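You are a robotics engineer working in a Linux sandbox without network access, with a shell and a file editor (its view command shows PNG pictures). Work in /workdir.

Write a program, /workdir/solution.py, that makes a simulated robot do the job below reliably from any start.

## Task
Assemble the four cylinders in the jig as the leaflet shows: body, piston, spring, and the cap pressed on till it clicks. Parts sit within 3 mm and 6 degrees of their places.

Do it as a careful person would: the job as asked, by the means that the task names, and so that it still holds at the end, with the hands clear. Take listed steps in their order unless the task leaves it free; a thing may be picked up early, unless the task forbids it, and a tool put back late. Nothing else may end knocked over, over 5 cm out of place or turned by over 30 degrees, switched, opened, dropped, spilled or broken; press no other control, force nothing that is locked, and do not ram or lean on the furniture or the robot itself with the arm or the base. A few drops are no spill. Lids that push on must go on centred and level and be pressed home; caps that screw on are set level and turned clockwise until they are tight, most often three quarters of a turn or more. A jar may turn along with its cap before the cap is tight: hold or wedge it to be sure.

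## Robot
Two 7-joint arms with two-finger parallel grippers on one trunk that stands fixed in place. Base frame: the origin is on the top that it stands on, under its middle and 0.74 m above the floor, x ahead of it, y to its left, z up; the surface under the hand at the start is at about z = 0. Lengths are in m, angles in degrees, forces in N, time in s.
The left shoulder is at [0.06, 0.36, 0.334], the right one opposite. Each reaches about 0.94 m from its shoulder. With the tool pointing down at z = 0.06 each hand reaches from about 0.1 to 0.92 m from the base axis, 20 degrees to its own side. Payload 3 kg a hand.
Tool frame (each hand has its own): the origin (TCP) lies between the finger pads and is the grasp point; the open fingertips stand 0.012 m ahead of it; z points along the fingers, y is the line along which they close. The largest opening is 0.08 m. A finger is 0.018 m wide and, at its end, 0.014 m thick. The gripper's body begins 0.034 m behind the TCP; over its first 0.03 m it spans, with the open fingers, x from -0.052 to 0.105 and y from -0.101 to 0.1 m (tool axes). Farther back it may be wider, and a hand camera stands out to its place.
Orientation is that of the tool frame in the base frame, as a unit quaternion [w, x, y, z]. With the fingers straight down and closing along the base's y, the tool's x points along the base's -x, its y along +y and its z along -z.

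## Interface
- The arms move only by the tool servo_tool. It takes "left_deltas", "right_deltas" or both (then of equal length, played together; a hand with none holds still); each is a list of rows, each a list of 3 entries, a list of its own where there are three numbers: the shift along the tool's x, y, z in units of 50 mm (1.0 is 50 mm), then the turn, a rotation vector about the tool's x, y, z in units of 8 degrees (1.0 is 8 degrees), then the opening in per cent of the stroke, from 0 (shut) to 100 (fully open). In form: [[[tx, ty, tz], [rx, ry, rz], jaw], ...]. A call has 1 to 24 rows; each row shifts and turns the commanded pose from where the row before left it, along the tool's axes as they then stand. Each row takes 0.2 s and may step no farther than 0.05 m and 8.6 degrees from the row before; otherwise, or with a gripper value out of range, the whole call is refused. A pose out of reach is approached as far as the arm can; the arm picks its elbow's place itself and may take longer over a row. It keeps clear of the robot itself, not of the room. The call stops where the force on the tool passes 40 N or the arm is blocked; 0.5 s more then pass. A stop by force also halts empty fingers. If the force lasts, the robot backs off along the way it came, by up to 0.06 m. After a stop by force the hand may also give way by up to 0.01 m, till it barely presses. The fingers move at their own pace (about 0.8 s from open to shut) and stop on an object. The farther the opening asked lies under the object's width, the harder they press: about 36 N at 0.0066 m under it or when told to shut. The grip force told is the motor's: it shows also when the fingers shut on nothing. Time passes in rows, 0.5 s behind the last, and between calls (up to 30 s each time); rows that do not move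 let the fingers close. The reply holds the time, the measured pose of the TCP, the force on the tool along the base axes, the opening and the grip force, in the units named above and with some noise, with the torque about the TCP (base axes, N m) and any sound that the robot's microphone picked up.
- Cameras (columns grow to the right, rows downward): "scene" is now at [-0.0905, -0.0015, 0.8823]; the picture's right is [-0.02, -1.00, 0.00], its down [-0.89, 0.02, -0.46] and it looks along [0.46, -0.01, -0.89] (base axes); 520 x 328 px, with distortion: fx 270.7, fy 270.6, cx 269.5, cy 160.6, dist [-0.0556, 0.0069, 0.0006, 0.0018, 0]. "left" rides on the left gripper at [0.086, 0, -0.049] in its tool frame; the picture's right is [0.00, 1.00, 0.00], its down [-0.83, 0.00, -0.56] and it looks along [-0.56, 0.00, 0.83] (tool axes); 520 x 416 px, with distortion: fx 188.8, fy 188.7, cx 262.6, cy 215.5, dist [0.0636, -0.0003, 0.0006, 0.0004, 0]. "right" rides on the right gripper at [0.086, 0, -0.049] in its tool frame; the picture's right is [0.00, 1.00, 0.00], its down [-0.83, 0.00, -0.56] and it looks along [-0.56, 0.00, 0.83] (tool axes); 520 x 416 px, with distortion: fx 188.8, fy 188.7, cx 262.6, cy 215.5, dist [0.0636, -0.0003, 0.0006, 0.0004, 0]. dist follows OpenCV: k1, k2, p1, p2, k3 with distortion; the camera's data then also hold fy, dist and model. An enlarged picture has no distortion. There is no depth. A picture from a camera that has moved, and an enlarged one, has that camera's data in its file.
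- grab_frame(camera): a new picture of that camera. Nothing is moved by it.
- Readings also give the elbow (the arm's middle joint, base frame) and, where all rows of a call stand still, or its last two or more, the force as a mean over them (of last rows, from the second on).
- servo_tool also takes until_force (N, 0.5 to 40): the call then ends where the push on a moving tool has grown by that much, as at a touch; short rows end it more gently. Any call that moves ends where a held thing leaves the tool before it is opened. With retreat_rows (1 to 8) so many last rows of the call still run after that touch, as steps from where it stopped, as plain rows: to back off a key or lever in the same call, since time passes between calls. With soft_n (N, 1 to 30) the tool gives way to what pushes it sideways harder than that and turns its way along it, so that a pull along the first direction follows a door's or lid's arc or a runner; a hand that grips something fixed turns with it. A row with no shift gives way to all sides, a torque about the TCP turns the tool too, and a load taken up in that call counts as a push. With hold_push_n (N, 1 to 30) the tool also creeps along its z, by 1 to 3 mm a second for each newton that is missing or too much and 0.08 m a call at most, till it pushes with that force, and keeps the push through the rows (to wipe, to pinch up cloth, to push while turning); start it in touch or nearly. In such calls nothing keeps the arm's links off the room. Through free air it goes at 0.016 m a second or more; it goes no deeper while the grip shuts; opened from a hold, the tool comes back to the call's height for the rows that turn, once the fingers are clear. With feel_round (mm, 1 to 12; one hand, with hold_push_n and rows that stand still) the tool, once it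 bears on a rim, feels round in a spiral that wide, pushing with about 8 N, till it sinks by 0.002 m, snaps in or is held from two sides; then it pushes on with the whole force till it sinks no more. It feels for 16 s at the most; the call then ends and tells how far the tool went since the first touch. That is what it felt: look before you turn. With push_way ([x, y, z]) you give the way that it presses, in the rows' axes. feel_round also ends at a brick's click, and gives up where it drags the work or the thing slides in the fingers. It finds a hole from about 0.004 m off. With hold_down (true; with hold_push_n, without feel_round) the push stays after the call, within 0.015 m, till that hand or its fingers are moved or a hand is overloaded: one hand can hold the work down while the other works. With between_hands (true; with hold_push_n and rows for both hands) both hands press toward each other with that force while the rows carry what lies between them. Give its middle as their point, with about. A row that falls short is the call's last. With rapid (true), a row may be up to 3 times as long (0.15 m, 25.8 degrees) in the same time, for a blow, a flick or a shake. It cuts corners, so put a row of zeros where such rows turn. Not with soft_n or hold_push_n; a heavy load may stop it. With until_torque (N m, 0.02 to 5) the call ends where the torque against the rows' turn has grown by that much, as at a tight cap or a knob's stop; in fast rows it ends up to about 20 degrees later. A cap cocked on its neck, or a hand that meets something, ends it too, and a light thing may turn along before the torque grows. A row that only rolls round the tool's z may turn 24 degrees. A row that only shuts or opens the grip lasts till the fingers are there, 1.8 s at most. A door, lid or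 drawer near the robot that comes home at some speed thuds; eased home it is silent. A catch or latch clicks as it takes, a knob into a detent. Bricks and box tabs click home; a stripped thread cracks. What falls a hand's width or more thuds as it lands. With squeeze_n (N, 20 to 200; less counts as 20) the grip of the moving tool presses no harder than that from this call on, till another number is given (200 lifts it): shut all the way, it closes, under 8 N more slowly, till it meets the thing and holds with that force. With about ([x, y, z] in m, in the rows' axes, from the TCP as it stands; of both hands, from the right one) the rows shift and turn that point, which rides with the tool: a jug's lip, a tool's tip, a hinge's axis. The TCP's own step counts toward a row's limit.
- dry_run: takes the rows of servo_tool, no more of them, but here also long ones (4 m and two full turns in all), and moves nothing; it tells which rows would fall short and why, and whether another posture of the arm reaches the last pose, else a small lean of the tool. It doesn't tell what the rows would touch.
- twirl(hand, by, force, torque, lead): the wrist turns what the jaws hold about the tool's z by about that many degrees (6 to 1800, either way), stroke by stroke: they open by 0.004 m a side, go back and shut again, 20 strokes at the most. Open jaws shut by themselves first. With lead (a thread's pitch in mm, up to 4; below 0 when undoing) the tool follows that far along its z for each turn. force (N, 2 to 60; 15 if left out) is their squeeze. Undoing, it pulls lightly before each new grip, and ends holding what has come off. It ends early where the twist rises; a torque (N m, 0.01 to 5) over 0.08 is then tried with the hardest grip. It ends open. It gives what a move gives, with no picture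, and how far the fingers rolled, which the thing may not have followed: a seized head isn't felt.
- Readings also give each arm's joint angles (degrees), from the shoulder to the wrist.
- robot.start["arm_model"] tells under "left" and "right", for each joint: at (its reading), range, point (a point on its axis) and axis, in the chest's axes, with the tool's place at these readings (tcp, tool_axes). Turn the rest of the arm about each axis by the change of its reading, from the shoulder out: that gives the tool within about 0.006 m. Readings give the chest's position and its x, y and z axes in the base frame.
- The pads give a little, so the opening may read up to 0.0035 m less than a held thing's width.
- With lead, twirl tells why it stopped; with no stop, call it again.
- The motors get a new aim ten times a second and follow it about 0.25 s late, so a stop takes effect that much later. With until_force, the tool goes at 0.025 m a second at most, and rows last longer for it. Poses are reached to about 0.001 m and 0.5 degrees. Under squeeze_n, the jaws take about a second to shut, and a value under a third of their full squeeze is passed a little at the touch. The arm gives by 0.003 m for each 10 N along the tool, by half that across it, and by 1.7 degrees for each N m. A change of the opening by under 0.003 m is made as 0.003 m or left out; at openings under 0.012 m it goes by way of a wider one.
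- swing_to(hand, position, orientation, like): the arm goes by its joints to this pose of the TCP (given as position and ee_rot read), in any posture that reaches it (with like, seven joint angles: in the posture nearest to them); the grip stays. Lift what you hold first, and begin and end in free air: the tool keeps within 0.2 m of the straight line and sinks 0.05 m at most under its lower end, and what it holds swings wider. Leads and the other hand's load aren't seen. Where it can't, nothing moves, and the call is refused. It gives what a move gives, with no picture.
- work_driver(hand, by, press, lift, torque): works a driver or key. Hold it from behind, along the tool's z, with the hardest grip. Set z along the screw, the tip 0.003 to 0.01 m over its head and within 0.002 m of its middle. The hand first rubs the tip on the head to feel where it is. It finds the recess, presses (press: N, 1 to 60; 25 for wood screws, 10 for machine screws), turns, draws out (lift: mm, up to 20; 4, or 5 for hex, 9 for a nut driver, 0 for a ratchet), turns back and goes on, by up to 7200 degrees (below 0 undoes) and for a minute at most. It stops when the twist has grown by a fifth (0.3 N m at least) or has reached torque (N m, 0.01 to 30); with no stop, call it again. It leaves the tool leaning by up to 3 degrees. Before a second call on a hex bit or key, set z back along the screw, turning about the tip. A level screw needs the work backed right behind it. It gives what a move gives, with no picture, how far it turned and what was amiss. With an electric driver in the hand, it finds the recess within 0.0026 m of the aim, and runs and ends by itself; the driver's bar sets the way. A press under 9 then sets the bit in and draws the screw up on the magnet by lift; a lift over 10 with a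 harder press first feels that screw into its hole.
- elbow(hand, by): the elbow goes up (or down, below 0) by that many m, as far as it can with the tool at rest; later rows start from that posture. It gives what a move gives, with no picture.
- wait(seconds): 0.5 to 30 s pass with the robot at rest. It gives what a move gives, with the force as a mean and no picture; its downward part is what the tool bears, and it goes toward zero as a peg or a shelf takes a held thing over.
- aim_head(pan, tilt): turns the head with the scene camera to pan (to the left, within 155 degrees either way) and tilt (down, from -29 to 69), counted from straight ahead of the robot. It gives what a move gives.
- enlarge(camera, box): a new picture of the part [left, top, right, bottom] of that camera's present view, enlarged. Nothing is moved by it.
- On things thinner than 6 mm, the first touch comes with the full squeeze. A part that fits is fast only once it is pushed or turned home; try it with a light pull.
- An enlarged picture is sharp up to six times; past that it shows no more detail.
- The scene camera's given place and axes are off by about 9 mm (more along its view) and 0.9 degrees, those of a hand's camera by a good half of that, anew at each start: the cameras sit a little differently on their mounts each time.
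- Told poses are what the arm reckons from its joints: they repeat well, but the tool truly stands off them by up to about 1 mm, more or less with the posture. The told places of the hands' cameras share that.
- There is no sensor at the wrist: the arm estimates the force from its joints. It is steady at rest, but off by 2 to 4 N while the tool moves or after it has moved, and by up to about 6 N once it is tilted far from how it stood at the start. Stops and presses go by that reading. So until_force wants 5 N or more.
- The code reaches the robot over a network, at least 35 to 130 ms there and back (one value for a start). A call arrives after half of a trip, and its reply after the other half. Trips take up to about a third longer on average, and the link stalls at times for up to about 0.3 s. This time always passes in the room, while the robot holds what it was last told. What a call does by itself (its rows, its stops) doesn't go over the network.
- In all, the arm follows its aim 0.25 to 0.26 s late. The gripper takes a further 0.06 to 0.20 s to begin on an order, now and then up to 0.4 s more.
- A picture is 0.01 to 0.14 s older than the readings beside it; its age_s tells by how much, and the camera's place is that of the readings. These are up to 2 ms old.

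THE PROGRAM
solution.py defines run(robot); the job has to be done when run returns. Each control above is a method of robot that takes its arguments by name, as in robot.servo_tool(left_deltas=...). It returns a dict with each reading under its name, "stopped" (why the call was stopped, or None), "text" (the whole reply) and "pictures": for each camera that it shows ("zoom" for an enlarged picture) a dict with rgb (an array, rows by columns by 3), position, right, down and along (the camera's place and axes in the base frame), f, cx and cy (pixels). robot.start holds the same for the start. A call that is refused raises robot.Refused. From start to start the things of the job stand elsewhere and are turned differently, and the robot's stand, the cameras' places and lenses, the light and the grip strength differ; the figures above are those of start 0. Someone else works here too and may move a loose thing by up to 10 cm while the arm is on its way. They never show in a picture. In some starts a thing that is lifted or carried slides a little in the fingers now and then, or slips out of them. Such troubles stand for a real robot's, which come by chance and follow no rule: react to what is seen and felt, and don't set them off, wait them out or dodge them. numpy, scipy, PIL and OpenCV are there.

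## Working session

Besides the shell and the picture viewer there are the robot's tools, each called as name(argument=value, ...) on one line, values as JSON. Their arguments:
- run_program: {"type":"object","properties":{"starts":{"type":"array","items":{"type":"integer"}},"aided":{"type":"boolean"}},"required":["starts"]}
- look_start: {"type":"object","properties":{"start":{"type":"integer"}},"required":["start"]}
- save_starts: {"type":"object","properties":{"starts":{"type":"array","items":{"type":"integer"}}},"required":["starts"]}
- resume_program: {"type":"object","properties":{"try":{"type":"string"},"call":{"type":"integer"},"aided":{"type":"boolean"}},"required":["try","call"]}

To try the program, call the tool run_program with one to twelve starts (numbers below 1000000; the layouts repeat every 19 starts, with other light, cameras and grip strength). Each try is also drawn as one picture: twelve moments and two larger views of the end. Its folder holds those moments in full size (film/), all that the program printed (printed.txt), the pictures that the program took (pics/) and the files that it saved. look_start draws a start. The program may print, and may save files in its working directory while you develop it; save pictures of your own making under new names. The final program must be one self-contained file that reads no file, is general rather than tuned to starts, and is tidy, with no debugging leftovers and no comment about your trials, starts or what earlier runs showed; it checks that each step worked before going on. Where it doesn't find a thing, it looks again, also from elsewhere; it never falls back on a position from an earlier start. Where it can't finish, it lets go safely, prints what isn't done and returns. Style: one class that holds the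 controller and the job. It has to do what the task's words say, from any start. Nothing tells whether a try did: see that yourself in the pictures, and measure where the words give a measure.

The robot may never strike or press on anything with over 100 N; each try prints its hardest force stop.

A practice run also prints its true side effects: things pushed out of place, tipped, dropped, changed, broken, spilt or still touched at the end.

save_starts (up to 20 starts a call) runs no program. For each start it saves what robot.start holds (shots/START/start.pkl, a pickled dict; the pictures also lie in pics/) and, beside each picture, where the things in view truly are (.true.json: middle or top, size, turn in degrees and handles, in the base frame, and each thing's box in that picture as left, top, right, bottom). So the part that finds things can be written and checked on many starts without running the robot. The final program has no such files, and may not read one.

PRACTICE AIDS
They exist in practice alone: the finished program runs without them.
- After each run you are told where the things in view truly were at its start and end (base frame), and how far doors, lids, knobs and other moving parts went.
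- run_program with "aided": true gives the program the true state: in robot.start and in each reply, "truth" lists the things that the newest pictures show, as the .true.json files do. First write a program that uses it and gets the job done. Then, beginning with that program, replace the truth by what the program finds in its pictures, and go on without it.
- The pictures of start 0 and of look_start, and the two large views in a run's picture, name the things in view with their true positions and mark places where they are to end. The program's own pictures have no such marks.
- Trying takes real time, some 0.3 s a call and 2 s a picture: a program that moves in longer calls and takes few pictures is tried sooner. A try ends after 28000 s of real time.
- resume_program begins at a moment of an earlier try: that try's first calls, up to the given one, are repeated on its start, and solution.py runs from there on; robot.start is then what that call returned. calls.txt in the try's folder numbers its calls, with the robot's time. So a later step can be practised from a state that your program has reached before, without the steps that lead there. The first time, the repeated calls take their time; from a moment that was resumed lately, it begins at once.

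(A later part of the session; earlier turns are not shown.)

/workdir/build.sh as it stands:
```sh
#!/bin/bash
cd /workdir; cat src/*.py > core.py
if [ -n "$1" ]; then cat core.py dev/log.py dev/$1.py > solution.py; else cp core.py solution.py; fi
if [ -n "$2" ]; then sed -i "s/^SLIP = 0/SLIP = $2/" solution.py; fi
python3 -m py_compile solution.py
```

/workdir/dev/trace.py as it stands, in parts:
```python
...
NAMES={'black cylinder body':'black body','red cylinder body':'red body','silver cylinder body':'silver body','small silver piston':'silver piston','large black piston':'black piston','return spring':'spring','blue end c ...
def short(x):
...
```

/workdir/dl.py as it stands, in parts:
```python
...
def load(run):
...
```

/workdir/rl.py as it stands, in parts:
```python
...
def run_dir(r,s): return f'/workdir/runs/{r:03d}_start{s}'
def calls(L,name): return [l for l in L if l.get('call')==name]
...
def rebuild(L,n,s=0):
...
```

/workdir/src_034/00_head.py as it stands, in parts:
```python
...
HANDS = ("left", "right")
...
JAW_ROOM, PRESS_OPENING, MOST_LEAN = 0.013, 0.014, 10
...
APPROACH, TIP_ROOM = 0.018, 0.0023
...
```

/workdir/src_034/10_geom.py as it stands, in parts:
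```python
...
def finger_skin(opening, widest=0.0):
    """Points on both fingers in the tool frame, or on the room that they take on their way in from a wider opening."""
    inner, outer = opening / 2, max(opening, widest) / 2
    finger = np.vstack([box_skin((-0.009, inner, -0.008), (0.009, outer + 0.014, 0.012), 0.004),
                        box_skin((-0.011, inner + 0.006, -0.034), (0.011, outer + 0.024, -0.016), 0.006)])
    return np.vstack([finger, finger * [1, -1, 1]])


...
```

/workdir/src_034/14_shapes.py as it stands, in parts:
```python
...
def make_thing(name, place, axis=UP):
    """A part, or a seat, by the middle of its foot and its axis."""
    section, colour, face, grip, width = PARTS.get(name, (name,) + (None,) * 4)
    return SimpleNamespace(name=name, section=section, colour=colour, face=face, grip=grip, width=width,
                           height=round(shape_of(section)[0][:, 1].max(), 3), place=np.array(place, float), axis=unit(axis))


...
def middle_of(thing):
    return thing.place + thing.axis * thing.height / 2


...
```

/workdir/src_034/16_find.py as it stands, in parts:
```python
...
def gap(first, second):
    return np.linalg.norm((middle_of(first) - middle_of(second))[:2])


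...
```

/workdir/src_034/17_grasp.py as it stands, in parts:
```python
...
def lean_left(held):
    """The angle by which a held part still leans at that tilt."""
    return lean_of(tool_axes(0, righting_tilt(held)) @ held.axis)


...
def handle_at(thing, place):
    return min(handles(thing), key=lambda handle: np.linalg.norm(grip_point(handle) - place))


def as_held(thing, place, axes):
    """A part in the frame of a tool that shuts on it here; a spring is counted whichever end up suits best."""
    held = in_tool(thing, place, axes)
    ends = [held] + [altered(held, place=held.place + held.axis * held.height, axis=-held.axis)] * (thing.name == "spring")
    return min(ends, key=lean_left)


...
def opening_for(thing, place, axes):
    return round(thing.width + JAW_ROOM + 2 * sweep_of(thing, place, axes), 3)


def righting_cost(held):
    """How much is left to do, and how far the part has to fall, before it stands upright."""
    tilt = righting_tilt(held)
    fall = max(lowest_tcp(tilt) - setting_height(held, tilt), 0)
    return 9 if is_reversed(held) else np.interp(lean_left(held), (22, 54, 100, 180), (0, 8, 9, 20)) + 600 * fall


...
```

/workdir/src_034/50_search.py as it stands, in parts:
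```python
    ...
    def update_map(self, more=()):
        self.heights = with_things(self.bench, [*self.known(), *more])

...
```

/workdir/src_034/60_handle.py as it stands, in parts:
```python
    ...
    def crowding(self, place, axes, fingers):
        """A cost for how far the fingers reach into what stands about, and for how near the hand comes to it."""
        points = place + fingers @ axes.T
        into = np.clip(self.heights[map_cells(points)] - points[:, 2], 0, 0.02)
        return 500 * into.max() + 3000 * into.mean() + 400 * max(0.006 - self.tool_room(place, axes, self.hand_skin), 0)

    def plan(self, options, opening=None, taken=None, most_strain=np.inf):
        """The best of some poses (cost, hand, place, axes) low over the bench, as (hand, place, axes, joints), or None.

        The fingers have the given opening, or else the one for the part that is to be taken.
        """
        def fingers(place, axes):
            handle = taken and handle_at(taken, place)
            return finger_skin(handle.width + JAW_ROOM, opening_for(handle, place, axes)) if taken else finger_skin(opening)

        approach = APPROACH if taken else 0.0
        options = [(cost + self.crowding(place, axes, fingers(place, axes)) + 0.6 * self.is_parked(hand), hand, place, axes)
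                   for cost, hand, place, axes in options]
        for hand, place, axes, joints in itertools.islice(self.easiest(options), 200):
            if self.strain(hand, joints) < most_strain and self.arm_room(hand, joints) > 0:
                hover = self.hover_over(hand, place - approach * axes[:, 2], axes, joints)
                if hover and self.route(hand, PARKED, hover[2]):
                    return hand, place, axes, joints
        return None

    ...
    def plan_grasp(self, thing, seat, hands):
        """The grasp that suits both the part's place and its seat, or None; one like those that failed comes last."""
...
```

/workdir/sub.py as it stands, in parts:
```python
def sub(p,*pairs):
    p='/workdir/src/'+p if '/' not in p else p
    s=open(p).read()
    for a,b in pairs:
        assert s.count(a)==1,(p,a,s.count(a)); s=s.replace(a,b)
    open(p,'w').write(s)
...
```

```bash
cd /workdir && cat src/20_motion.py src/30_travel.py src/40_calib.py
```

```text
class Assembler:
    """Holds the controller for both arms and the job."""

    def __init__(self, robot):
        self.robot = robot
        self.state = robot.start
        self.jaw = {hand: 100.0 for hand in HANDS}
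        self.mount = {camera: np.zeros(6) for camera in HANDS + ("scene",)}
        self.jig = {}
        self.held = dict.fromkeys(HANDS)
        self.bumps, self.chance = {hand: [] for hand in HANDS}, np.random.default_rng(0)
        self.hand_skin = np.vstack([box_skin(low, high, 0.008) for low, high in HAND_BOXES])
        self.link_skin = 0.07 * unit(box_skin(-np.ones(3), np.ones(3), 0.4))
        self.bench = self.heights = np.full(MAP_SHAPE, 0.18, np.float32)
        self.tiles, self.stock, self.parts, self.doubted, self.failed_grasps = [], [], [], [], []
        self.last_seen, self.search_stands = None, list(SEARCH_STANDS)
        self.seats, self.wanted, self.stacks = [], [], []
        self.clicked, self.pressed = set(), set()
        self.seat_cost = functools.cache(self.seat_cost)
        self.lens = {camera: make_view(robot.start["pictures"][camera]) for camera in self.mount}
        self.arm = {}
        for hand in HANDS:
            model, chest = robot.start["arm_model"][hand], np.array(robot.start["chest position"])
            self.arm[hand] = SimpleNamespace(
                at=np.radians(model["at"]), range=np.radians(model["range"]), axes=unit(np.array(model["axis"])),
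                points=np.array(model["point"]) + chest, tcp=np.array(model["tcp"]) + chest,
                tool=Rotation.from_matrix(np.array(model["tool_axes"]).T).as_matrix())

    # ---------------------------------------------------------------- kinematics

    def pose(self, hand):
        w, x, y, z = self.state[f"{hand}_ee_rot"]
        return np.array(self.state[f"{hand}_position"], float), Rotation.from_quat([x, y, z, w]).as_matrix()

    def joints(self, hand):
        return np.radians(self.state[f"{hand}_joint angles"])

    def shoulder(self, hand):
        return self.arm[hand].points[0]

    def outward(self, hand, point):
        """The level vector from a hand's shoulder to a point."""
        return (np.asarray(point) - self.shoulder(hand)) * [1, 1, 0]

    def chain(self, hand, joints):
        """The tool's place and axes, and each joint's point and axis, at these joint angles."""
        arm = self.arm[hand]
        turn, shift, points, axes = np.eye(3), np.zeros(3), [], []
        for point, axis, angle in zip(arm.points, arm.axes, joints - arm.at):
            points.append(turn @ point + shift)
            axes.append(turn @ axis)
            step = turned(axes[-1] * angle)
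            turn, shift = step @ turn, step @ (shift - points[-1]) + points[-1]
        return turn @ arm.tcp + shift, turn @ arm.tool, np.array(points), np.array(axes)

    def overrun(self, hand, joints, room):
        low, high = self.arm[hand].range.T
        return joints - np.clip(joints, low + room, high - room)

    def solve(self, hand, place, axes, joints):
        """The joint angles nearest to the given ones for a tool pose, or None."""
        for _ in range(20):
            tcp, tool, points, spins = self.chain(hand, joints)
            error = np.r_[place - tcp, 0.3 * tool @ turn_between(tool, axes)]
            if np.linalg.norm(error) < 5e-4:
                return joints
            slope = np.vstack([np.cross(spins, tcp - points).T, 0.3 * spins.T])
            joints = joints + np.linalg.solve(slope.T @ slope + 2e-5 * np.eye(7), slope.T @ error)
        return None

    def strain(self, hand, joints):
        """How awkward postures are: near joint ends, with the elbow swung out or the wrist flipped."""
        over = self.overrun(hand, joints, JOINT_ROOM) / JOINT_ROOM
        strain = 4 * np.sum(over ** 2, -1) + 1.5 * joints[..., 2] ** 2 + 0.2 * joints[..., 4] ** 2
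        return np.where(self.overrun(hand, joints, JOINT_LEAST_ROOM).any(-1), np.inf, strain)

    def postures(self, hand, place, axes):
        """The easiest posture of each kind for a tool pose, as (strain, joints), from a scan of the last joint."""
        tcp, _, points, spins = self.chain(hand, np.zeros(7))
        upper, fore, wrist_to_tcp = points[3] - points[0], points[4] - points[3], tcp - points[4]
        signs = np.round(spins.sum(1))
        q7 = np.tile(np.arange(*self.arm[hand].range[6], 0.03), 2) * signs[6]
        sixth = Rotation.from_matrix(axes) * Rotation.from_euler("z", -q7[:, None])
        back = sixth.inv().apply(points[0] - place + sixth.apply(wrist_to_tcp))
        bend = (np.sum(back ** 2, 1) - upper @ upper - fore @ fore) / (2 * np.linalg.norm(upper) * np.linalg.norm(fore))
        q4 = np.arctan2(upper[0], upper[2]) - np.arctan2(fore[0], fore[2]) + np.arccos(np.clip(bend, -1, 1))
        fourth_back = -Rotation.from_euler("y", -q4[:, None]).apply(upper) - fore
        sine = -back[:, 1] / fourth_back[:, 0]
        q5 = np.arcsin(np.clip(sine, -1, 1))
        q5 = np.where(np.arange(len(q5)) < len(q5) // 2, q5, wrapped(np.pi - q5))
        q6 = wrapped(np.arctan2(fourth_back[:, 0] * np.cos(q5), fourth_back[:, 2]) - np.arctan2(back[:, 0], back[:, 2]))
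        third = (sixth * Rotation.from_euler("YZY", -np.c_[q6, q5, q4])).as_matrix()
        q3 = np.arctan(-third[:, 2, 1] / (third[:, 2, 0] + 1e-12))
        second = third @ Rotation.from_euler("z", -q3[:, None]).as_matrix()
        q1, q2 = np.arctan2(-second[:, 0, 1], second[:, 1, 1]), np.arctan2(-second[:, 2, 0], second[:, 2, 2])
        joints = np.c_[q1, q2, q3, q4, q5, q6, q7] * signs
        strain = np.where((abs(bend) < 0.97) & (abs(sine) < 1), self.strain(hand, joints), np.inf)
        kinds = np.digitize(joints[:, 4], np.radians([-70, 70]))
        best = [np.argmin(np.where(kinds == kind, strain, np.inf)) for kind in np.unique(kinds[np.isfinite(strain)])]
        return [(float(strain[k]), joints[k]) for k in sorted(best, key=lambda k: strain[k])]

    def follow(self, hand, joints, poses, room=0.7 * JOINT_LEAST_ROOM):
        """The postures along straight tool moves through these poses, or None where a joint runs out."""
        start, path = self.chain(hand, joints)[:2], [joints]
        allowed = abs(self.overrun(hand, joints, room))
        for end in poses:
            for place, axes in between(start, end, 0.04, 15):
                joints = self.solve(hand, place, axes, joints)
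                if joints is None or (abs(self.overrun(hand, joints, room)) > allowed).any():
                    return None
                path.append(joints)
            start = end
        return path

    def easiest(self, options, like=None):
        """Poses, given as (cost, hand, place, axes), each with a posture, in the order of cost and strain together."""
        order = itertools.count()
        queue = sorted((cost, next(order), hand, place, axes, None) for cost, hand, place, axes in options)
        while queue:
            cost, _, hand, place, axes, joints = heapq.heappop(queue)
            if joints is not None:
                yield hand, place, axes, joints
                continue
            for strain, joints in self.postures(hand, place, axes):
                change = abs(joints - (self.joints(hand) if like is None else like))
                total = cost + strain + 0.1 * change.max() + 0.3 * change[4]
                heapq.heappush(queue, (total, next(order), hand, place, axes, joints))

    # ---------------------------------------------------------------- motion

    def trail(self, hand, poses, step):
        """The tool's pose and all the steps from there through these poses."""
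        trail = [self.pose(hand)]
        for end in poses:
            trail += between(trail[-1], end, step, 8)
        return trail

    def rows(self, hand, poses, step):
        return [[((place - last) @ last_axes / 0.05).tolist(), (np.degrees(turn_between(last_axes, axes)) / 8).tolist(), self.jaw[hand]]
                for (last, last_axes), (place, axes) in itertools.pairwise(self.trail(hand, poses, step))]

    def take_reply(self, hand, reply):
        """Keeps a move's readings, any click, and where a held part has got to; tells whether the move ran to its end."""
        was_holding, self.state = self.holds(hand), reply
        if re.search("heard.*(snap|click)", reply["text"]):
            self.clicked |= {k for k, seat in enumerate(self.seats) if len(self.stacks[k]) >= 3
                             and np.linalg.norm((seat.place - self.pose(hand)[0])[:2]) < 0.02}
        if was_holding:
            self.last_seen = self.pose(hand)[0]
        return not reply["stopped"] and not re.search("out of reach|leant", reply["text"])

    def servo(self, hand, rows, **options):
        """Plays rows; tells whether they all ran."""
        return all(self.take_reply(hand, self.robot.servo_tool(**{f"{hand}_deltas": rows[first:first + 24]}, **options))
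                   for first in range(0, len(rows), 24))

    def glide(self, hand, place, axes=None, step=0.03, **options):
        axes = self.pose(hand)[1] if axes is None else axes
        return self.servo(hand, self.rows(hand, [(np.asarray(place, float), axes)], step), **options)

    def swing(self, hand, place, axes, joints, splits=2):
        """Goes to a posture by the joints, in two halves if the whole is refused; tells whether it got there."""
        x, y, z, w = Rotation.from_matrix(axes).as_quat()
        try:
            return self.take_reply(hand, self.robot.swing_to(hand=hand, position=[float(v) for v in place],
                                                             orientation=[w, x, y, z], like=np.degrees(joints).tolist()))
        except self.robot.Refused:
            self.state, halfway = dict(self.state, stopped=None), (self.joints(hand) + joints) / 2
        halves = [(*self.chain(hand, halfway)[:2], halfway), (place, axes, joints)]
        return splits > 0 and all(self.swing(hand, *half, splits - 1) for half in halves)

    def stay(self, hand, **options):
        return self.servo(hand, [[[0, 0, 0], [0, 0, 0], self.jaw[hand]]] * 3, **options)

    def set_jaw(self, hand, opening, **options):
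        self.jaw[hand] = float(np.clip(opening / STROKE, 0, 1) * 100)
        self.stay(hand, **options)

    # ---------------------------------------------------------------- travel

    def tool_room(self, place, axes, skin):
        """How far points of the tool stay over the things on the bench and off the arms' feet."""
        points = place + skin @ axes.T
        room = np.min(points[:, 2] - self.heights[map_cells(points)])
        low = points[points[:, 2] < 0.45, :2]
        for hand in HANDS:
            room = min(room, 2 * (np.linalg.norm(low - self.shoulder(hand)[:2], axis=1).min(initial=1) - FOOT_RADIUS))
        return room

    def arm_room(self, hand, joints):
        """How far the elbow, forearm and wrist stay off the bench, the walls and the other arm's foot."""
        points, spins = self.chain(hand, joints)[2:]
        elbow, wrist = points[3], points[4]
        middles = np.array([elbow - 0.05 * spins[3], elbow + 0.05 * spins[3], (elbow + wrist) / 2,
                            wrist - 0.08 * spins[5], wrist, wrist + 0.08 * spins[5], points[6]])
        skin = (middles[:, None] + self.link_skin).reshape(-1, 3)
        foot = self.shoulder(other_hand(hand))[:2]
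        return min(np.min(skin[:, 2] - self.heights[map_cells(skin)]),
                   np.linalg.norm(skin[:, :2] - foot, axis=1).min() - FOOT_RADIUS)

    def rooms(self, hand, path):
        """The room of the tool with its load, and that of the arm, at each posture; none where the arm has met something."""
        load = [skin_of(self.held[hand])[::7]] if self.held[hand] else []
        skin = np.vstack([self.hand_skin, finger_skin(self.state[f"{hand}_opening"])] + load)
        for joints in path:
            bumped = any(abs(joints - bump).max() < 0.15 for bump in self.bumps[hand])
            yield self.tool_room(*self.chain(hand, joints)[:2], skin), self.arm_room(hand, joints) - bumped

    def is_clear(self, hand, path, margin):
        return all(tool > margin and arm > 0 for tool, arm in self.rooms(hand, path))

    def gate(self, hand, place, height, radius):
        """A place raised to a height; with a radius, also drawn in to easy reach and kept so far from the arms' feet."""
        outward = self.outward(hand, place)
        place = place - unit(outward) * max(np.linalg.norm(outward) - EASY_REACH, 0) * (radius > 0)
        outward = min((self.outward(arm, place) for arm in HANDS), key=np.linalg.norm)
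        return place + UP * max(height - place[2], 0) + unit(outward) * max(radius - np.linalg.norm(outward), 0)

    def lane(self, hand, joints, height, radius, strict=True):
        """Poses that lead from a posture up and out to its gate, and the posture there; None if there is no way."""
        place, axes = self.chain(hand, joints)[:2]
        for radius, knee in itertools.product(np.unique(np.maximum(radius, (0, 0.28, 0.32, 0.37, 0.42))), (0.045, 0.02, 0.0)):
            poses = [(self.gate(hand, place, min(height, place[2] + knee), 0), axes), (self.gate(hand, place, height, radius), axes)]
            path = self.follow(hand, joints, poses, 0.7 * JOINT_LEAST_ROOM * strict)
            if path and (not strict or self.is_clear(hand, path[1:], 0.0) and self.strain(hand, path[-1]) < 4):
                return poses, path[-1]
        return None

    def route(self, hand, now, joints):
        """A clear way between two postures: poses to leave by, the posture to swing to (or None), poses to end by."""
        goal, drift = self.chain(hand, joints)[:2], 0.2 if joints is PARKED else 0.6

        def suits(poses, margin):
            path = self.follow(hand, now, poses)
            fits = path and self.strain(hand, path[-1]) < self.strain(hand, joints) + 0.5
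            return fits and abs(path[-1] - joints).max() < drift and self.is_clear(hand, path[1:-1], margin)

        if abs(now - joints).max() < 1.3 and suits([goal], 0.008):
            return [goal], None, []
        for height, radius in ((0.11, 0), (0.15, 0), (0.15, 0.26), (0.22, 0.26), (0.3, 0.32), (0.36, 0.37)):
            out = self.lane(hand, now, height, radius) or self.lane(hand, now, height, radius, strict=False)
            back = self.lane(hand, joints, height, radius)
            if out is None or back is None:
                continue
            sweep = np.linspace(out[1], back[1], 2 + int(abs(back[1] - out[1]).max() / 0.12))
            if not self.is_clear(hand, sweep[1:-1], 0.015):
                continue
            across, ending = [self.chain(hand, step)[:2] for step in sweep[1:-1]], back[0][::-1] + [goal]
            if abs(back[1] - out[1]).max() < 1.8 and suits(out[0] + across + ending, 0.0):
                return out[0] + across + ending, None, []
            if height > 0.12:
                return out[0], back[1], ending
        return None

    def take_route(self, hand, place, axes, joints):
        """Follows a clear way to a pose, if there is one; tells whether the tool is then there, in about that posture."""
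        route = self.route(hand, self.joints(hand), joints)
        if route is not None:
            leaving, posture, ending = route
            (ending or leaving)[-1] = (place, axes)
            if self.run_through(hand, leaving) and posture is not None and self.swing_through(hand, *ending[0], posture):
                self.run_through(hand, ending)
        return np.linalg.norm(self.pose(hand)[0] - place) < 0.004 and abs(self.joints(hand) - joints).max() < 0.8

    def travel(self, hand, place, axes, joints):
        """Takes the tool to a pose in that posture, over whatever stands between; at need by way of the parked posture."""
        bumps = len(self.bumps[hand])
        for direct in (True, True, False):
            if not direct and (self.is_parked(hand) or not self.route(hand, PARKED, joints) or not self.withdraw(hand)):
                break
            if self.take_route(hand, place, axes, joints):
                return True
            if len(self.bumps[hand]) > bumps:
                break
        return False

    def has_bumped(self, hand):
        """Whether the last move met something; that posture is shunned from then on."""
        bumped = re.search("blocked|passed its limit", str(self.state["stopped"]))
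        if bumped:
            self.bumps[hand].append(self.joints(hand))
        return bool(bumped)

    def run_through(self, hand, poses):
        """Follows poses; an arm that meets something goes a little way back as it came."""
        trail = self.trail(hand, poses, 0.04)
        if self.servo(hand, self.rows(hand, poses, 0.04)):
            return True
        if self.has_bumped(hand):
            place, axes = self.pose(hand)
            nearest = np.argmin([np.linalg.norm(np.r_[place - step[0], 0.3 * turn_between(axes, step[1])]) for step in trail])
            self.servo(hand, self.rows(hand, trail[max(nearest - 3, 0):max(nearest, 1)][::-1], 0.03))
        return False

    def swing_through(self, hand, place, axes, joints):
        """Swings to a posture; an arm that meets something swings back."""
        start = (*self.pose(hand), self.joints(hand))
        if self.swing(hand, place, axes, joints):
            return True
        if self.has_bumped(hand):
            self.swing(hand, *start)
        return False

    def ease_off(self, hand):
        """Gets a little out of a tight spot: straight up while low, else by the small swing that leaves most room."""
        (place, axes), now = self.pose(hand), self.joints(hand)
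        if place[2] < 0.25 and self.run_through(hand, [(place + UP * 0.05, axes)]):
            return
        ways = unit(self.chance.normal(size=(150, 7)) + 2 * unit(PARKED - now))
        ends = [joints for joints in now + 0.45 * ways if not self.overrun(hand, joints, 0.02).any()]
        merits = [np.minimum(list(self.rooms(hand, np.linspace(now, joints, 4)[1:])), 0.03).sum()
                  + 0.1 * min(self.chain(hand, joints)[0][2], 0.4) - 0.02 * np.linalg.norm(joints - PARKED) for joints in ends]
        for k in np.argsort(merits)[-1:]:
            self.swing_through(hand, *self.chain(hand, ends[k])[:2], ends[k])

    def withdraw(self, hand):
        """Raises an arm over its own foot, out of the other's way and the head camera's; tells whether it is there."""
        for _ in range(10):
            if self.is_parked(hand) or self.take_route(hand, *self.chain(hand, PARKED)[:2], PARKED):
                return True
            self.ease_off(hand)
        return False

    def clear_ones(self, options, margin, like=None):
        return (choice for choice in self.easiest(options, like) if self.is_clear(choice[0], [choice[3]], margin))

    def go_to_best(self, options, margin=0.01, like=None):
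        """Goes to the easiest of some poses that is clear."""
        return any(self.travel(*choice) for choice in itertools.islice(self.clear_ones(options, margin, like), 5))

    def is_parked(self, hand):
        return abs(self.joints(hand) - PARKED).max() < 0.3

    def park(self, hand):
        if not self.withdraw(hand):
            raise RuntimeError(f"the {hand} arm could not be raised out of the way")

    def take_turn(self, hand):
        self.park(other_hand(hand))

    # ---------------------------------------------------------------- cameras

    def frame(self, camera):
        self.lens[camera] = make_view(self.robot.grab_frame(camera=camera)["pictures"][camera], self.mount[camera])
        return self.lens[camera]

    def lens_at(self, hand, place, axes):
        """The model of a hand's camera with the tool at this pose."""
        lens = SimpleNamespace(**vars(self.lens[hand]))
        lens.told_place, lens.told_axes = place + axes @ CAMERA_ON_TOOL, axes @ CAMERA_AXES
        return remount(lens, self.mount[hand])

    def enlarge(self, hand, points):
        """An enlarged picture of these points from where the hand is."""
        box = box_around(self.lens_at(hand, *self.pose(hand)), points)
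        reply = self.robot.enlarge(camera=hand, box=[int(round(v)) for v in box])
        return make_view(reply["pictures"]["zoom"], self.mount[hand])

    def look_down(self, hand, point, height, yaw, like=None, upward=UP):
        """Brings a hand's camera over a point, straight or aslant, or as nearly so as the arm and the things around allow."""
        outward = azimuth(self.outward(hand, point))
        slants = [np.zeros(3), 0.8 * heading(outward)]
        slants += [slant * heading(outward + way) for slant in (0.2, 0.45) for way in range(0, 360, 90)]
        options = []
        for turn, tilt, slant, more in itertools.product((0, -45, 45, -100, 100, 180), (8, 22, 36), slants, (0, 0.05, 0.11)):
            axes, eye = tool_axes(yaw + turn, tilt), point + (upward + slant) * (height + more)
            place, sight = eye - axes @ CAMERA_ON_TOOL, np.linspace(point + UP * 0.04, eye, 30)
            column, row = project(self.lens_at(hand, place, axes), point) / self.lens[hand].rgb.shape[1::-1]
            hidden = np.mean(sight[:, 2] < self.bench[map_cells(sight)] - 0.015)
            if 0.17 < row < 0.6:
                cost = abs(turn) / 60 + tilt / 60 + 5 * np.linalg.norm(slant) + 8 * more + abs(column - 0.5) + 12 * hidden
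                options.append((cost, hand, place, axes))
        return self.go_to_best(options, 0.015, like)

    def find_jig(self):
        """The jig's rough pose by the head camera; the head turns if the jig isn't in view."""
        for pan in (None, 0, -25, 25):
            if pan is not None:
                self.state = self.robot.aim_head(pan=pan, tilt=60)
            score, jig = match_strip(self.frame("scene"), (0.1, -0.5), (0.6, 0.5), np.radians(np.arange(-30, 31, 3)), 0.003)
            if score > 0.12:
                return jig
        raise RuntimeError("the jig was not found")

    def calibrate(self, hand, rough):
        """Finds a hand camera's true mount, and the jig as that arm reckons, from views of the label strip."""
        side, views = 1 if hand == "right" else -1, []
        for farther in (0, 0.04, 0.08):
            for roll, tilt, distance, shift in CALIBRATION_STANDS:
                aim = on_jig(rough, [shift[0], side * shift[1], 0])
                outward = self.outward(hand, aim)
                lean = turned(np.cross(UP, unit(outward)) * np.clip((0.36 - np.linalg.norm(outward)) * 4, 0, 0.6))
                axes = lean @ tool_axes(azimuth(outward) + side * roll, tilt)
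                if self.go_to_best([(more * 20, hand, aim - (distance + farther + more) * axes[:, 2], axes) for more in (0, 0.03)]):
                    views.append(self.frame(hand))
            fit = fit_mount(views, rough)
            if fit is not None:
                self.mount[hand], self.jig[hand] = fit
                return [remount(view, self.mount[hand]) for view in views]
        raise RuntimeError(f"the {hand} hand's camera could not be calibrated on the jig's label strip")
```

```bash
cd /workdir && cat src/16_find.py; cat dev/trace.py; python3 - <<'E'
from rl import *
L=load(run_dir(34,138))
last=None
for l in L:
    if l.get('truth'):
        s=[(np.round(np.array(t['centre'])*1000).astype(int).tolist()) for t in l['truth'] if NAMES.get(t['name'])=='spring' and t['centre'][0]>0.5]
        if s and s!=last: print(l['n'],s); last=s
E
```

```text
def colour_at(views, points, things=()):
    """The name of the colour that the views show at these points."""
    colours = [np.zeros((1, 3))]
    for view in views:
        pixels = project(view, points)
        shown = in_picture(view, pixels) & ~is_hidden(things, points, view.place)
        colours.append(sample(smoothed(view), pixels[None])[0][shown] / np.median(view.rgb @ GREY))
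    red, green, blue = colour = np.median(np.vstack(colours), 0)
    if red > 1.5 * max(green, blue):
        return "red"
    if blue > 1.45 * red:
        return "blue"
    return "black" if colour @ GREY < 0.78 else "silver"


def colour_of(views, thing):
    """The colour of a part's face, or of all of it if it is toppled."""
    face = thing.place + thing.face[1] * thing.axis + thing.face[0] * spokes(thing.axis, UP, 48)
    return colour_at(views, face if stands(thing) else skin_of(thing)[::3], [thing])


def ring_map(grey, step):
    """How much each cell is the middle of a bright, glittering ring of wire: a standing spring from above."""
    def blurred(image, by):
        return cv2.GaussianBlur(image, (0, 0), by / step)

    glitter = np.log(blurred(abs(blurred(grey, 0.00025) - blurred(grey, 0.0007)), 0.0004) + 0.01) / 2
    cues, scores = blurred(np.dstack([grey, glitter]), 0.0005), 0
    for way in spokes(UP, heading(0), 16)[:, :2]:
        inside, wire, outside = (np.roll(cues, np.rint(way * radius / step).astype(int), (0, 1))
                                 for radius in (0.0032, 0.0062, 0.0092))
        scores = scores + np.tanh(np.maximum(np.minimum(wire - inside, 2 * (wire - outside)) / 0.3, -0.3))
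    return scores.mean(2) / 16


def coil_map(grey, step, axis):
    """How much each cell is the middle of a short run of coils: a spring that lies along this axis."""
    grey = grey - cv2.GaussianBlur(grey, (0, 0), 0.00125 / step)
    phase = np.tensordot(axis[:2], np.indices(grey.shape), 1) * step * 2 * np.pi / COIL_PITCH
    wave = np.hypot(*(cv2.GaussianBlur(np.float32(grey * part(phase)), (0, 0), 0.0015 / step) for part in (np.cos, np.sin)))
    wave /= wave + 0.02
    around = level_grid((-0.016, -0.016), (0.016 + step / 2,) * 2, 0, step)
    along, across = abs(around @ axis), abs(around @ np.cross(UP, axis))
    inside, beside = np.uint8((along < 0.0045) & (across < 0.003)), np.float32((along < 0.005) & (abs(across - 0.013) < 0.002))
    return cv2.erode(wave, inside) - cv2.filter2D(wave, -1, beside / beside.sum())


def fit_coils(view, spring):
    """How evenly a lying spring is striped, and the spring turned square to its stripes."""
    around = level_grid((-0.007,) * 2, (0.0071,) * 2, 0, 0.00025)
    grey = np.log(sample(view.rgb, project(view, middle_of(spring) + UP * 0.005 + around)).min(2) + 15)
    ripple, weights = grey - ndimage.gaussian_filter(grey, 5), np.maximum(1 - np.sum((around / 0.007) ** 2, 2) ** 2, 0)
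    ways = spokes(UP, heading(0), 180)[:90]
    waves = abs(np.tensordot(weights * ripple, np.exp(2j * np.pi * around @ ways.T / COIL_PITCH), 2))
    evenness = waves.max() / np.sqrt(weights.sum() * np.sum(weights * ripple ** 2) / 2 + 1e-9)
    return float(evenness), moved([spring], 0, UP * np.radians(azimuth(ways[np.argmax(waves)]) - COIL_SLANT - azimuth(spring.axis)))[0]


def spring_maps(view, springs, reach, step):
    """Like match_map, for springs, whose wire shows no clean outline."""
    shifts = level_grid((-reach - 0.016,) * 2, (reach + 0.016,) * 2, 0, step)
    pixels = project(view, middle_of(springs[0]) + UP * 0.0035 + shifts)
    grey = np.log(sample(view.rgb, pixels).min(2) + 15)
    maps = np.array([ring_map(grey, step) if stands(spring) else coil_map(grey, step, spring.axis) for spring in springs])
    inner = slice(int(0.016 / step), -int(0.016 / step))
    return shifts[inner, inner], (maps * in_picture(view, pixels, 16))[:, inner, inner]


def sightings(view, things, reach, step):
    """Where a view seems to show a part in one of these poses, shifted by up to reach: (score, part), best first."""
    is_spring = things[0].name == "spring"
    shifts, maps = spring_maps(view, things, reach, step / 2) if is_spring else match_map(view, things, reach, step)
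    best, seen = maps.max(0), []
    for row, column in np.argwhere((best == ndimage.maximum_filter(best, 25 if is_spring else 15)) & (best > 0.3)):
        near = np.s_[max(row - 8, 0):row + 9, max(column - 8, 0):column + 9]
        weights = np.maximum(best[near] - 0.8 * best[row, column], 0)
        shift = np.tensordot(weights, shifts[near], 2) / weights.sum()
        score, thing = float(best[row, column]), moved([things[np.argmax(maps[:, row, column])]], shift)[0]
        if is_spring and not stands(thing):
            evenness, thing = fit_coils(view, thing)
            score = np.sqrt(score * evenness)
        seen.append((score, thing))
    return sorted(seen, key=lambda sighting: -sighting[0])


def poses_of(name, spot, tilt):
    """A part over a spot at one tilt, turned every way that looks different."""
    yaws = range(0, 180 if name == "spring" else 360, 15) if tilt % 180 else [0]
    return [resting(name, spot, tilt, yaw) for yaw in yaws]


def free_ways(thing):
    """The shifts, and for a part that lies the turn, that are open to it."""
    return np.vstack([np.eye(6)[:3]] + [np.r_[0, 0, 0, UP / 0.02]] * int(abs(thing.axis[2]) < 0.7))


def gap(first, second):
    return np.linalg.norm((middle_of(first) - middle_of(second))[:2])


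def with_things(heights, things):
    heights = heights.copy()
    for points in map(skin_of, things):
        np.maximum.at(heights, map_cells(points), points[:, 2])
    return with_slopes(heights)


def find_parts(tiles, name, tilt, is_open):
    """The parts of one kind, at one tilt, that overlapping views from above show: (score, part), best first."""
    floors = (0.003, CHUTE_FLOOR) if "body" in name else (0.003,)
    seen = [(score, thing, tile) for tile in tiles for floor in floors
            for score, thing in sightings(tile, poses_of(name, tile.spot + UP * floor, tilt), tile.reach, 0.001) if is_open(thing)]
    seen.sort(key=lambda sighting: -sighting[0])
    found = []
    for _ in range(25):
        if not seen:
            break
        score, thing, first = seen[0]
        seen = [other for other in seen if gap(other[1], thing) > 0.012]
        if name != "spring":
            views = [tile for tile in tiles if in_picture(tile, project(tile, thing.place), 20)]
            views = sorted(views, key=lambda tile: np.linalg.norm(tile.place - thing.place))[:4] or [first]
            thing, = refine(views, [thing], free_ways(thing), (0.001, 0.0005))
            scores = np.sort(scorer(views, [thing], 0.0005)())[int(len(views) > 2):]
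            score = scores.mean() * (colour_of(views, thing) == thing.colour)
        if score > SEARCH_SCORE and lowest(thing) > -0.004 and all(gap(thing, other) > 0.012 for _, other in found):
            found.append((score, thing))
    return sorted(found, key=lambda sighting: -sighting[0])


def cover(view, things):
    """The pixels of a view that things take up, with a margin."""
    covered = np.zeros(view.rgb.shape[:2], np.uint8)
    for thing in things:
        cv2.fillConvexPoly(covered, cv2.convexHull(np.int32(project(view, skin_of(thing)))), 1)
    return cv2.dilate(covered, np.ones((11, 11)))


def fresh_spots(tile, earlier, name, known, stock):
    """Where a tile shows edges that an earlier one from its stand did not, the likeliest place for a part first.

    Known things don't count; where the stock stood then, all edges do.
    """
    pixels = np.moveaxis(np.indices(tile.rgb.shape[:2])[::-1], 0, -1)
    rays = np.dstack([(pixels - tile.centre) / tile.focal, np.ones(pixels.shape[:2])]) @ tile.axes.T
    before = project(earlier, tile.place + rays * (0.015 - tile.place[2]) / rays[..., 2:])
    now, then = (np.linalg.norm(edge_field(np.float32(rgb), 1.0), axis=2) for rgb in (tile.rgb, sample(earlier.rgb, before)))
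    then = np.maximum(1.2 * cv2.dilate(then, np.ones((5, 5))) * (1 - cover(tile, stock)), cover(tile, known))
    fresh = cv2.blur(np.float32((now > then + 0.2) & in_picture(earlier, before)), (3, 3))
    spots = level_grid(tile.spot - tile.reach - 0.03, tile.spot + tile.reach + 0.03, 0.015, 0.002)
    fresh = sample(fresh, project(tile, spots)) * in_picture(tile, project(tile, spots))
    disc = cv2.getStructuringElement(cv2.MORPH_ELLIPSE, (13, 13) if name == "spring" else (29, 29))
    area = cv2.GaussianBlur(cv2.filter2D(fresh, -1, 4.0 * disc, borderType=cv2.BORDER_CONSTANT), (0, 0), 2)
    peaks = (area == ndimage.maximum_filter(area, disc.shape)) & (area > FRESH_AREA)
    return spots[peaks][np.argsort(-area[peaks])]


def fit_fallen(views, name, point, floors):
    """A part near a point, upright, cocked, on its side or upside down, as views from several sides show it; or None."""
    def evidence(thing):
        return (scorer(views, [thing], 0.0004)() - 0.35) @ [len(pattern_of(view, [thing])[0]) for view in views]

    slants = [(0, 0), (180, 0), *itertools.product((22, 158), range(0, 360, 45))]
    slants += itertools.product([100 if "piston" in name else 90], range(0, 360, 15))
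    guesses, chosen = [], []
    for floor in floors:
        things = [resting(name, np.append(point[:2], floor), *slant) for slant in slants]
        shifts, maps = zip(*(match_map(view, things, 0.022, 0.0015) for view in views))
        guesses += [(scores.max(), *moved([thing], shifts[0].reshape(-1, 3)[scores.argmax()])) for thing, scores in zip(things, sum(maps))]
    for _, thing in sorted(guesses, key=lambda guess: -guess[0]):
        if len(chosen) < 7 and all(thing.axis @ other.axis < 0.85 or gap(thing, other) > 0.008 for other in chosen):
            chosen.append(thing)
    ways = [np.vstack([np.eye(6)[:3], spokes(thing.axis, UP, 4)[:2] @ np.eye(6)[3:] / 0.02]) for thing in chosen]
    best = max((refine(views, [thing], free, (0.001, 0.0004))[0] for thing, free in zip(chosen, ways)), key=evidence)
    plain = np.sort(scorer(views, [best], 0.0004)())[int(len(views) > 2):].mean() > SEARCH_SCORE
    return best if plain and colour_of(views, best) == best.colour else None


def springs_seen(view, spring, reach):
    """The springs that a close view shows near this one, standing or lying: (score, spring), best first."""
    floor = np.append(middle_of(spring)[:2], lowest(spring))
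    seen = [sighting for tilt in (0, 90) for sighting in sightings(view, poses_of("spring", floor, tilt), reach, 0.0005)]
    return sorted(seen, key=lambda sighting: -sighting[0])


def fit_rigid(view, things, reach):
    """Things that stand on each other where a close view shows them, or None."""
    first = things[0]
    guesses = [first] if stands(first) else [moved([first], 0, UP * turn)[0] for turn in np.radians(np.arange(-30, 31, 6))]
    for _, seen in sightings(view, guesses, reach, 0.0005)[:1]:
        things = refine([view], [seen] + moved(things, seen.place - first.place)[1:], np.delete(free_ways(first), 2, 0))
        if scorer([view], things, 0.0004)()[0] > 0.4:
            return things
    return None


def fit_held(view, thing, tcp, across):
    """A held part where a view shows it, or None. It slides down easily; any other shift has to show plainly."""
    def score(things):
        return scorer([view], things, 0.0004)()[0]

    ahead, pitch = np.cross(across, UP), across / 0.02
    ways = np.array([[*across, 0, 0, 0], [*UP, 0, 0, 0], [*ahead, 0, 0, 0], [*np.cross(pitch, middle_of(thing) - tcp), *pitch]])
    if thing.name == "spring":
        best = refine([view], [thing], ways[:1])
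    else:
        best = max((refine([view], moved([thing], -UP * slide), ways[:2]) for slide in (0, 0.003, 0.006)), key=score)
        free = max((refine([view], moved([thing], shift), ways) for shift in 0.004 * np.array([0 * UP, -UP, ahead, -ahead])), key=score)
        best = free if score(free) > score(best) + 0.08 else best
    return best[0] if score(best) > 0.35 else None


def presence(view, thing, below):
    """How well a view shows a part where it belongs, in or on those below it; of a spring the top coil counts."""
    view.screens = below
    shown = make_thing("coil", thing.place + UP * 0.0133) if thing.name == "spring" else thing
    shown, = refine([view], [shown], np.eye(6)[:2], (0.001, 0.0004))
    return scorer([view], [shown], 0.0004)()[0] * (thing.name != "cap" or colour_of([view], shown) == thing.colour)
SLIP = 0


NAMES={'black cylinder body':'black body','red cylinder body':'red body','silver cylinder body':'silver body','small silver piston':'silver piston','large black piston':'black piston','return spring':'spring','blue end cap':'cap'}
def short(x):
    if isinstance(x, SimpleNamespace) and hasattr(x, 'section'):
        return f"<{x.name} {np.round(x.place*1e3,1).tolist()} ax{np.round(x.axis,2).tolist()}>"
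    if isinstance(x, np.ndarray) and x.shape == (3, 3):
        return f"R(yaw {azimuth(np.cross(x[:,1],UP)):.0f} tilt {np.degrees(np.arcsin(x[2,0])):.0f})"
    if isinstance(x, np.ndarray) and x.shape == (7,): return 'q' + str(np.round(np.degrees(x)).astype(int).tolist())
    if isinstance(x, np.ndarray) and x.shape == (3,): return str(np.round(x * 1e3, 1).tolist())
    if isinstance(x, (list, tuple)): return '[' + (', '.join(map(short, x)) if len(x) < 6 else f'{len(x)} items') + ']'
    if isinstance(x, float): return f'{x:.4f}'
    return str(x)[:30]


def run(robot):
    R = (Slipping if SLIP else Logged)(robot); a = Assembler(R); R.a = a; depth = [0]
    def plain(x):
        if isinstance(x, SimpleNamespace): return x if hasattr(x, 'section') else None
        if isinstance(x, (list, tuple)): return [plain(y) for y in x] if len(x) < 20 else None
        return x if isinstance(x, (str, float, int, bool, np.ndarray, np.bool_)) else None
    def vs_truth(th):
        c = [t for t in R.truth if NAMES.get(t['name']) == th.name]
        if not c: return ''
        t = min(c, key=lambda t: np.linalg.norm(t['centre'] - middle_of(th)))
        return f" | off truth {np.round((middle_of(th) - t['centre']) * 1e3, 1).tolist()} tilt {t['tilt']}"
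    def wrap(name, quiet=False):
        f = getattr(a, name)
        def g(*args, **kw):
            tag, n0 = R.tag, R.n; R.tag = name; depth[0] += 1; t0 = time.process_time()
            given = copy.deepcopy(plain(list(args))); text = short(list(args)) if name not in ('plan_grasp', 'calibrate') else ''
            before = copy.deepcopy(a.held); count = len(a.parts)
            try: out = f(*args, **kw)
            finally: depth[0] -= 1; R.tag = tag
            more = ''
            if name == 'measure' and out: more = vs_truth(out[0])
            if name in ('line_up', 'grip', 'pick'):
                h = out if name == 'pick' else args[0] if name == 'line_up' else args[1]
                more = f" held {short(a.held[h])} holds {a.holds(h)}" + (vs_truth(carried(a.held[h], *a.pose(h))) if a.held[h] and name == 'line_up' else '')
                if name == 'line_up': text = ''; more += f" was {short(before[h])} shift {short(out - a.seats[args[1]].place)}"
            if name == 'lower': text = ''; more = f" F={a.state[args[0] + '_ft_force']}"
            if name in ('add_part', 'press', 'search_seats'): more = f" stacks {[len(s) for s in a.stacks]} clicked {sorted(a.clicked)}"
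            if name == 'search_all': more = f' missing {[n for n in PARTS if a.missing(n)]}'
            if name == 'examine': more = ' ' + short(a.parts[-1]) + vs_truth(a.parts[-1]) if len(a.parts) > count else ' nothing'
            if name == 'search_lost': more = ' found' if len(a.parts) > count else ' NOT FOUND' if a.missing(args[0]) else ''
            if name == 'put_down': more = f' held {short(before[args[0]])} tilt {righting_tilt(before[args[0]]):.0f} lean {lean_left(before[args[0]]):.0f} at {short(a.last_seen)}'
            if name == 'calibrate': R.note(hand=args[0], mount=a.mount[args[0]], jig=a.jig[args[0]])
            if name == 'survey':
                R.note(bench=a.bench.astype(np.float16), parts=a.parts); print('wanted', [w[0] for w in a.wanted], 'missing', {n: a.missing(n) for n in PARTS if a.missing(n)})
            R.note(call=name, n0=n0, args=given, out=plain(out), held=before, stacks=copy.deepcopy(a.stacks), seats=copy.deepcopy(a.seats), parts=copy.deepcopy(a.parts))
            if not quiet or not out:
                print('  ' * depth[0] + f"#{n0}-{R.n} t={R.last['time']:.0f} cpu{time.process_time() - t0:.1f} {name}{text} -> {short(out) if name != 'calibrate' else len(out)}{more}", flush=True)
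            if name in EVENTS and (name != 'measure' or not out) or 'NOT F' in more or 'nothing' in more or name == 'grip' and not a.holds(args[1]):
                events.append(f"{name[:8]}@{n0}")
            return out
        setattr(a, name, g)
    events = []; EVENTS = 'search_all measure put_down ease_off pass_over'.split()
    for name in 'pass_over survey calibrate search_lost examine search_all measure plan_grasp lower pick grip line_up put_down insert leave_on search_seats press add_part ease_off'.split(): wrap(name)
    for name in 'travel look_down come_over scan'.split(): wrap(name, True)
    out = open('trace.txt', 'w'); real = sys.stdout; sys.stdout = out
    try:
        if 'flip_some' in globals(): a.assemble = lambda: flip_some(a, R)
        a.work()
    except Exception:
        traceback.print_exc(file=out); traceback.print_exc(file=real)
    finally:
        sys.stdout = real; out.close()
    print(*[l for l in open('trace.txt') if l.startswith(('Not done', 'Stopped', 'While'))], end='')
    for e in vars(R).get('slips', []): print('  slip', *e)
    print('stacks', [len(s) for s in a.stacks], 'pressed', sorted(a.pressed), 'calls', R.n, 'pics', R.pics, 'time', R.last['time'], 'bumps', sum(map(len, a.bumps.values())), *events)
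3 [[575, -365, 7]]
420 [[576, -364, 7]]
438 [[604, -305, 7]]
487 [[502, -156, 7]]
```

```bash
cd /workdir && cat > t97.py <<'E'
from rl import *
import time
def real_hit(ch,th):
    h=handle_at(th,ch[1]); p=ch[1]+finger_skin(opening_for(h,*ch[1:3]))@ch[2].T
    return bool(((p[:,0]<0.565)&(p[:,1]<-0.340)&(p[:,2]<0.011)&((p[:,0]>0.561)|(p[:,1]>-0.344))).any())
for r,s,n in ((34,138,355),(31,34,381),(31,101,306),(33,124,551)):
    L=load(run_dir(r,s)); a=rebuild(L,n,s)
    c=[c for c in calls(L,'grip') if c['n0']==n][0]; th=make_thing(c['args'][0].name,c['args'][0].place,c['args'][0].axis)
    a.parts=[p for p in a.parts if gap(p,th)>0.005]; a.update_map()
    for k in range(5):
        t0=time.time(); ch=a.plan_grasp(th,2,HANDS); h=handle_at(th,ch[1]); held=as_held(h,*ch[1:3])
        print(s,short(ch[:3]),'grip',h.grip,'crowd %.1f'%a.crowding(*ch[1:3],finger_skin(h.width+JAW_ROOM,opening_for(h,*ch[1:3]))),'lean',round(lean_left(held)),'cost',round(righting_cost(held),1),round(time.time()-t0,1),real_hit(ch,th) if s==138 else ''); a.failed_grasps.append(ch)
E
./build.sh trace; python3 t97.py
```

```text
138 [right, [569.9, -366.2, 16.7], R(yaw 13 tilt -20)] grip 0.007 crowd 5.4 lean 28 cost 1.5 1.6 True
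138 [right, [573.8, -365.3, 17.2], R(yaw -167 tilt 42)] grip 0.007 crowd 3.4 lean 30 cost 2.0 2.2 True
138 [right, [579.4, -363.2, 16.2], R(yaw -152 tilt 15)] grip 0.007 crowd 0.0 lean 59 cost 9.1 1.8 True
138 [right, [576.8, -364.6, 20.7], R(yaw 28 tilt -20)] grip 0.007 crowd 0.5 lean 38 cost 6.6 2.2 True
138 [right, [573.5, -391.3, 17.2], R(yaw -172 tilt 42)] grip 0.007 crowd 4.8 lean 28 cost 1.4 2.0 True
34 [right, [379.3, 28.9, 17.9], R(yaw -135 tilt -20)] grip 0.017 crowd 0.0 lean 40 cost 4.4 0.5 
34 [left, [369.5, 19.0, 22.2], R(yaw -135 tilt 15)] grip 0.0023 crowd 0.3 lean 78 cost 8.5 0.5 
34 [right, [379.3, 28.9, 17.9], R(yaw -135 tilt -20)] grip 0.017 crowd 0.0 lean 40 cost 4.4 0.5 
34 [left, [394.1, 44.0, 16.7], R(yaw -135 tilt -20)] grip 0.032 crowd 10.4 lean 21 cost 0.0 0.5 
34 [left, [369.5, 19.0, 21.7], R(yaw 45 tilt -10)] grip 0.0023 crowd 0.3 lean 94 cost 8.9 0.6 
101 [right, [373.7, -10.6, 23.0], R(yaw 54 tilt 30)] grip 0.0023 crowd 0.0 lean 58 cost 8.1 0.6 
101 [left, [383.7, 15.8, 20.7], R(yaw -111 tilt -20)] grip 0.032 crowd 8.1 lean 27 cost 1.3 0.5 
101 [left, [373.7, -10.6, 22.4], R(yaw -126 tilt -20)] grip 0.0023 crowd 0.0 lean 45 cost 8.5 0.5 
101 [right, [371.9, -13.0, 22.0], R(yaw -126 tilt 15)] grip 0.0023 crowd 0.5 lean 78 cost 8.5 0.6 
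101 [left, [379.7, 5.3, 17.8], R(yaw -111 tilt -20)] grip 0.017 crowd 9.2 lean 36 cost 3.5 0.6 
124 [right, [341.3, 211.8, 19.7], R(yaw 30 tilt -10)] grip 0.032 crowd 7.6 lean 33 cost 2.8 0.6 
124 [right, [338.8, 210.3, 15.7], R(yaw 30 tilt -10)] grip 0.032 crowd 10.5 lean 30 cost 2.0 0.7 
124 [left, [341.3, 211.8, 20.2], R(yaw 30 tilt 15)] grip 0.032 crowd 5.8 lean 58 cost 8.1 0.6 
124 [right, [335.3, 208.3, 15.7], R(yaw 30 tilt -10)] grip 0.032 crowd 11.3 lean 27 cost 1.3 0.6 
124 [left, [353.9, 219.2, 15.7], R(yaw 30 tilt -10)] grip 0.017 crowd 17.3 lean 45 cost 5.8 0.7 
```

```bash
cd /workdir && cat sub.py && python3 - <<'E'
from sub import *
sub('60_handle.py',
('''        The fingers have the given opening, or else the one for the part that is to be taken.
''','''        The fingers have the given opening, or else the one for the part that is to be taken.
        Each grasp that has failed near that part makes crowding count for more.
'''),
('''        approach = APPROACH if taken else 0.0
        options = [(cost + self.crowding(''','''        approach, wariness = APPROACH if taken else 0.0, 1.0
        if taken:
            wariness += sum(np.linalg.norm(failed[1] - middle_of(taken)) < 0.04 for failed in self.failed_grasps)
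        options = [(cost + wariness * self.crowding('''))
E
./build.sh trace; python3 t97.py
```

```text
def sub(p,*pairs):
    p='/workdir/src/'+p if '/' not in p else p
    s=open(p).read()
    for a,b in pairs:
        assert s.count(a)==1,(p,a,s.count(a)); s=s.replace(a,b)
    open(p,'w').write(s)
def between(p,a,b,new):
    p='/workdir/src/'+p if '/' not in p else p
    s=open(p).read(); i=s.index(a); j=s.index(b,i) if b else len(s)
    open(p,'w').write(s[:i]+new+s[j:])
138 [right, [569.9, -366.2, 16.7], R(yaw 13 tilt -20)] grip 0.007 crowd 5.4 lean 28 cost 1.5 1.7 True
138 [right, [579.4, -363.2, 16.2], R(yaw -152 tilt 15)] grip 0.007 crowd 0.0 lean 59 cost 9.1 2.6 True
138 [right, [579.4, -363.2, 16.7], R(yaw 28 tilt -20)] grip 0.007 crowd 0.0 lean 38 cost 9.2 1.9 True
138 [right, [576.8, -364.6, 21.2], R(yaw -152 tilt 30)] grip 0.007 crowd 0.0 lean 47 cost 6.2 2.2 True
138 [right, [579.4, -363.2, 16.7], R(yaw 28 tilt -20)] grip 0.007 crowd 0.0 lean 38 cost 9.2 1.9 True
34 [right, [379.3, 28.9, 17.9], R(yaw -135 tilt -20)] grip 0.017 crowd 0.0 lean 40 cost 4.4 0.6 
34 [right, [371.6, 21.1, 22.7], R(yaw -135 tilt -20)] grip 0.0023 crowd 0.0 lean 43 cost 6.6 0.6 
34 [left, [379.3, 28.9, 17.9], R(yaw -135 tilt -20)] grip 0.017 crowd 0.0 lean 40 cost 4.4 0.6 
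34 [left, [371.6, 21.1, 23.2], R(yaw 45 tilt 30)] grip 0.0023 crowd 0.0 lean 54 cost 7.9 0.6 
34 [right, [371.6, 21.1, 22.2], R(yaw -135 tilt 15)] grip 0.0023 crowd 0.0 lean 78 cost 8.5 0.6 
101 [right, [373.7, -10.6, 23.0], R(yaw 54 tilt 30)] grip 0.0023 crowd 0.0 lean 58 cost 8.1 0.6 
101 [left, [373.7, -10.6, 22.4], R(yaw -126 tilt -20)] grip 0.0023 crowd 0.0 lean 45 cost 8.5 0.7 
101 [left, [371.9, -13.0, 22.0], R(yaw -126 tilt 15)] grip 0.0023 crowd 0.5 lean 78 cost 8.5 0.6 
101 [right, [373.7, -10.6, 26.4], R(yaw 54 tilt -20)] grip 0.0023 crowd 0.0 lean 100 cost 9.0 0.6 
101 [right, [375.4, -8.1, 23.0], R(yaw 54 tilt 30)] grip 0.0023 crowd 0.0 lean 55 cost 8.0 0.6 
124 [right, [341.3, 211.8, 19.7], R(yaw 30 tilt -10)] grip 0.032 crowd 7.6 lean 33 cost 2.8 0.6 
124 [right, [341.3, 211.8, 20.2], R(yaw 30 tilt 15)] grip 0.032 crowd 5.8 lean 58 cost 8.1 0.6 
124 [left, [341.3, 211.8, 20.2], R(yaw 30 tilt 15)] grip 0.032 crowd 5.8 lean 58 cost 8.1 0.7 
124 [right, [341.3, 211.8, 19.7], R(yaw 30 tilt -10)] grip 0.032 crowd 7.6 lean 33 cost 2.8 0.7 
124 [left, [341.3, 211.8, 20.2], R(yaw 30 tilt 15)] grip 0.032 crowd 5.8 lean 58 cost 8.1 0.6 
```

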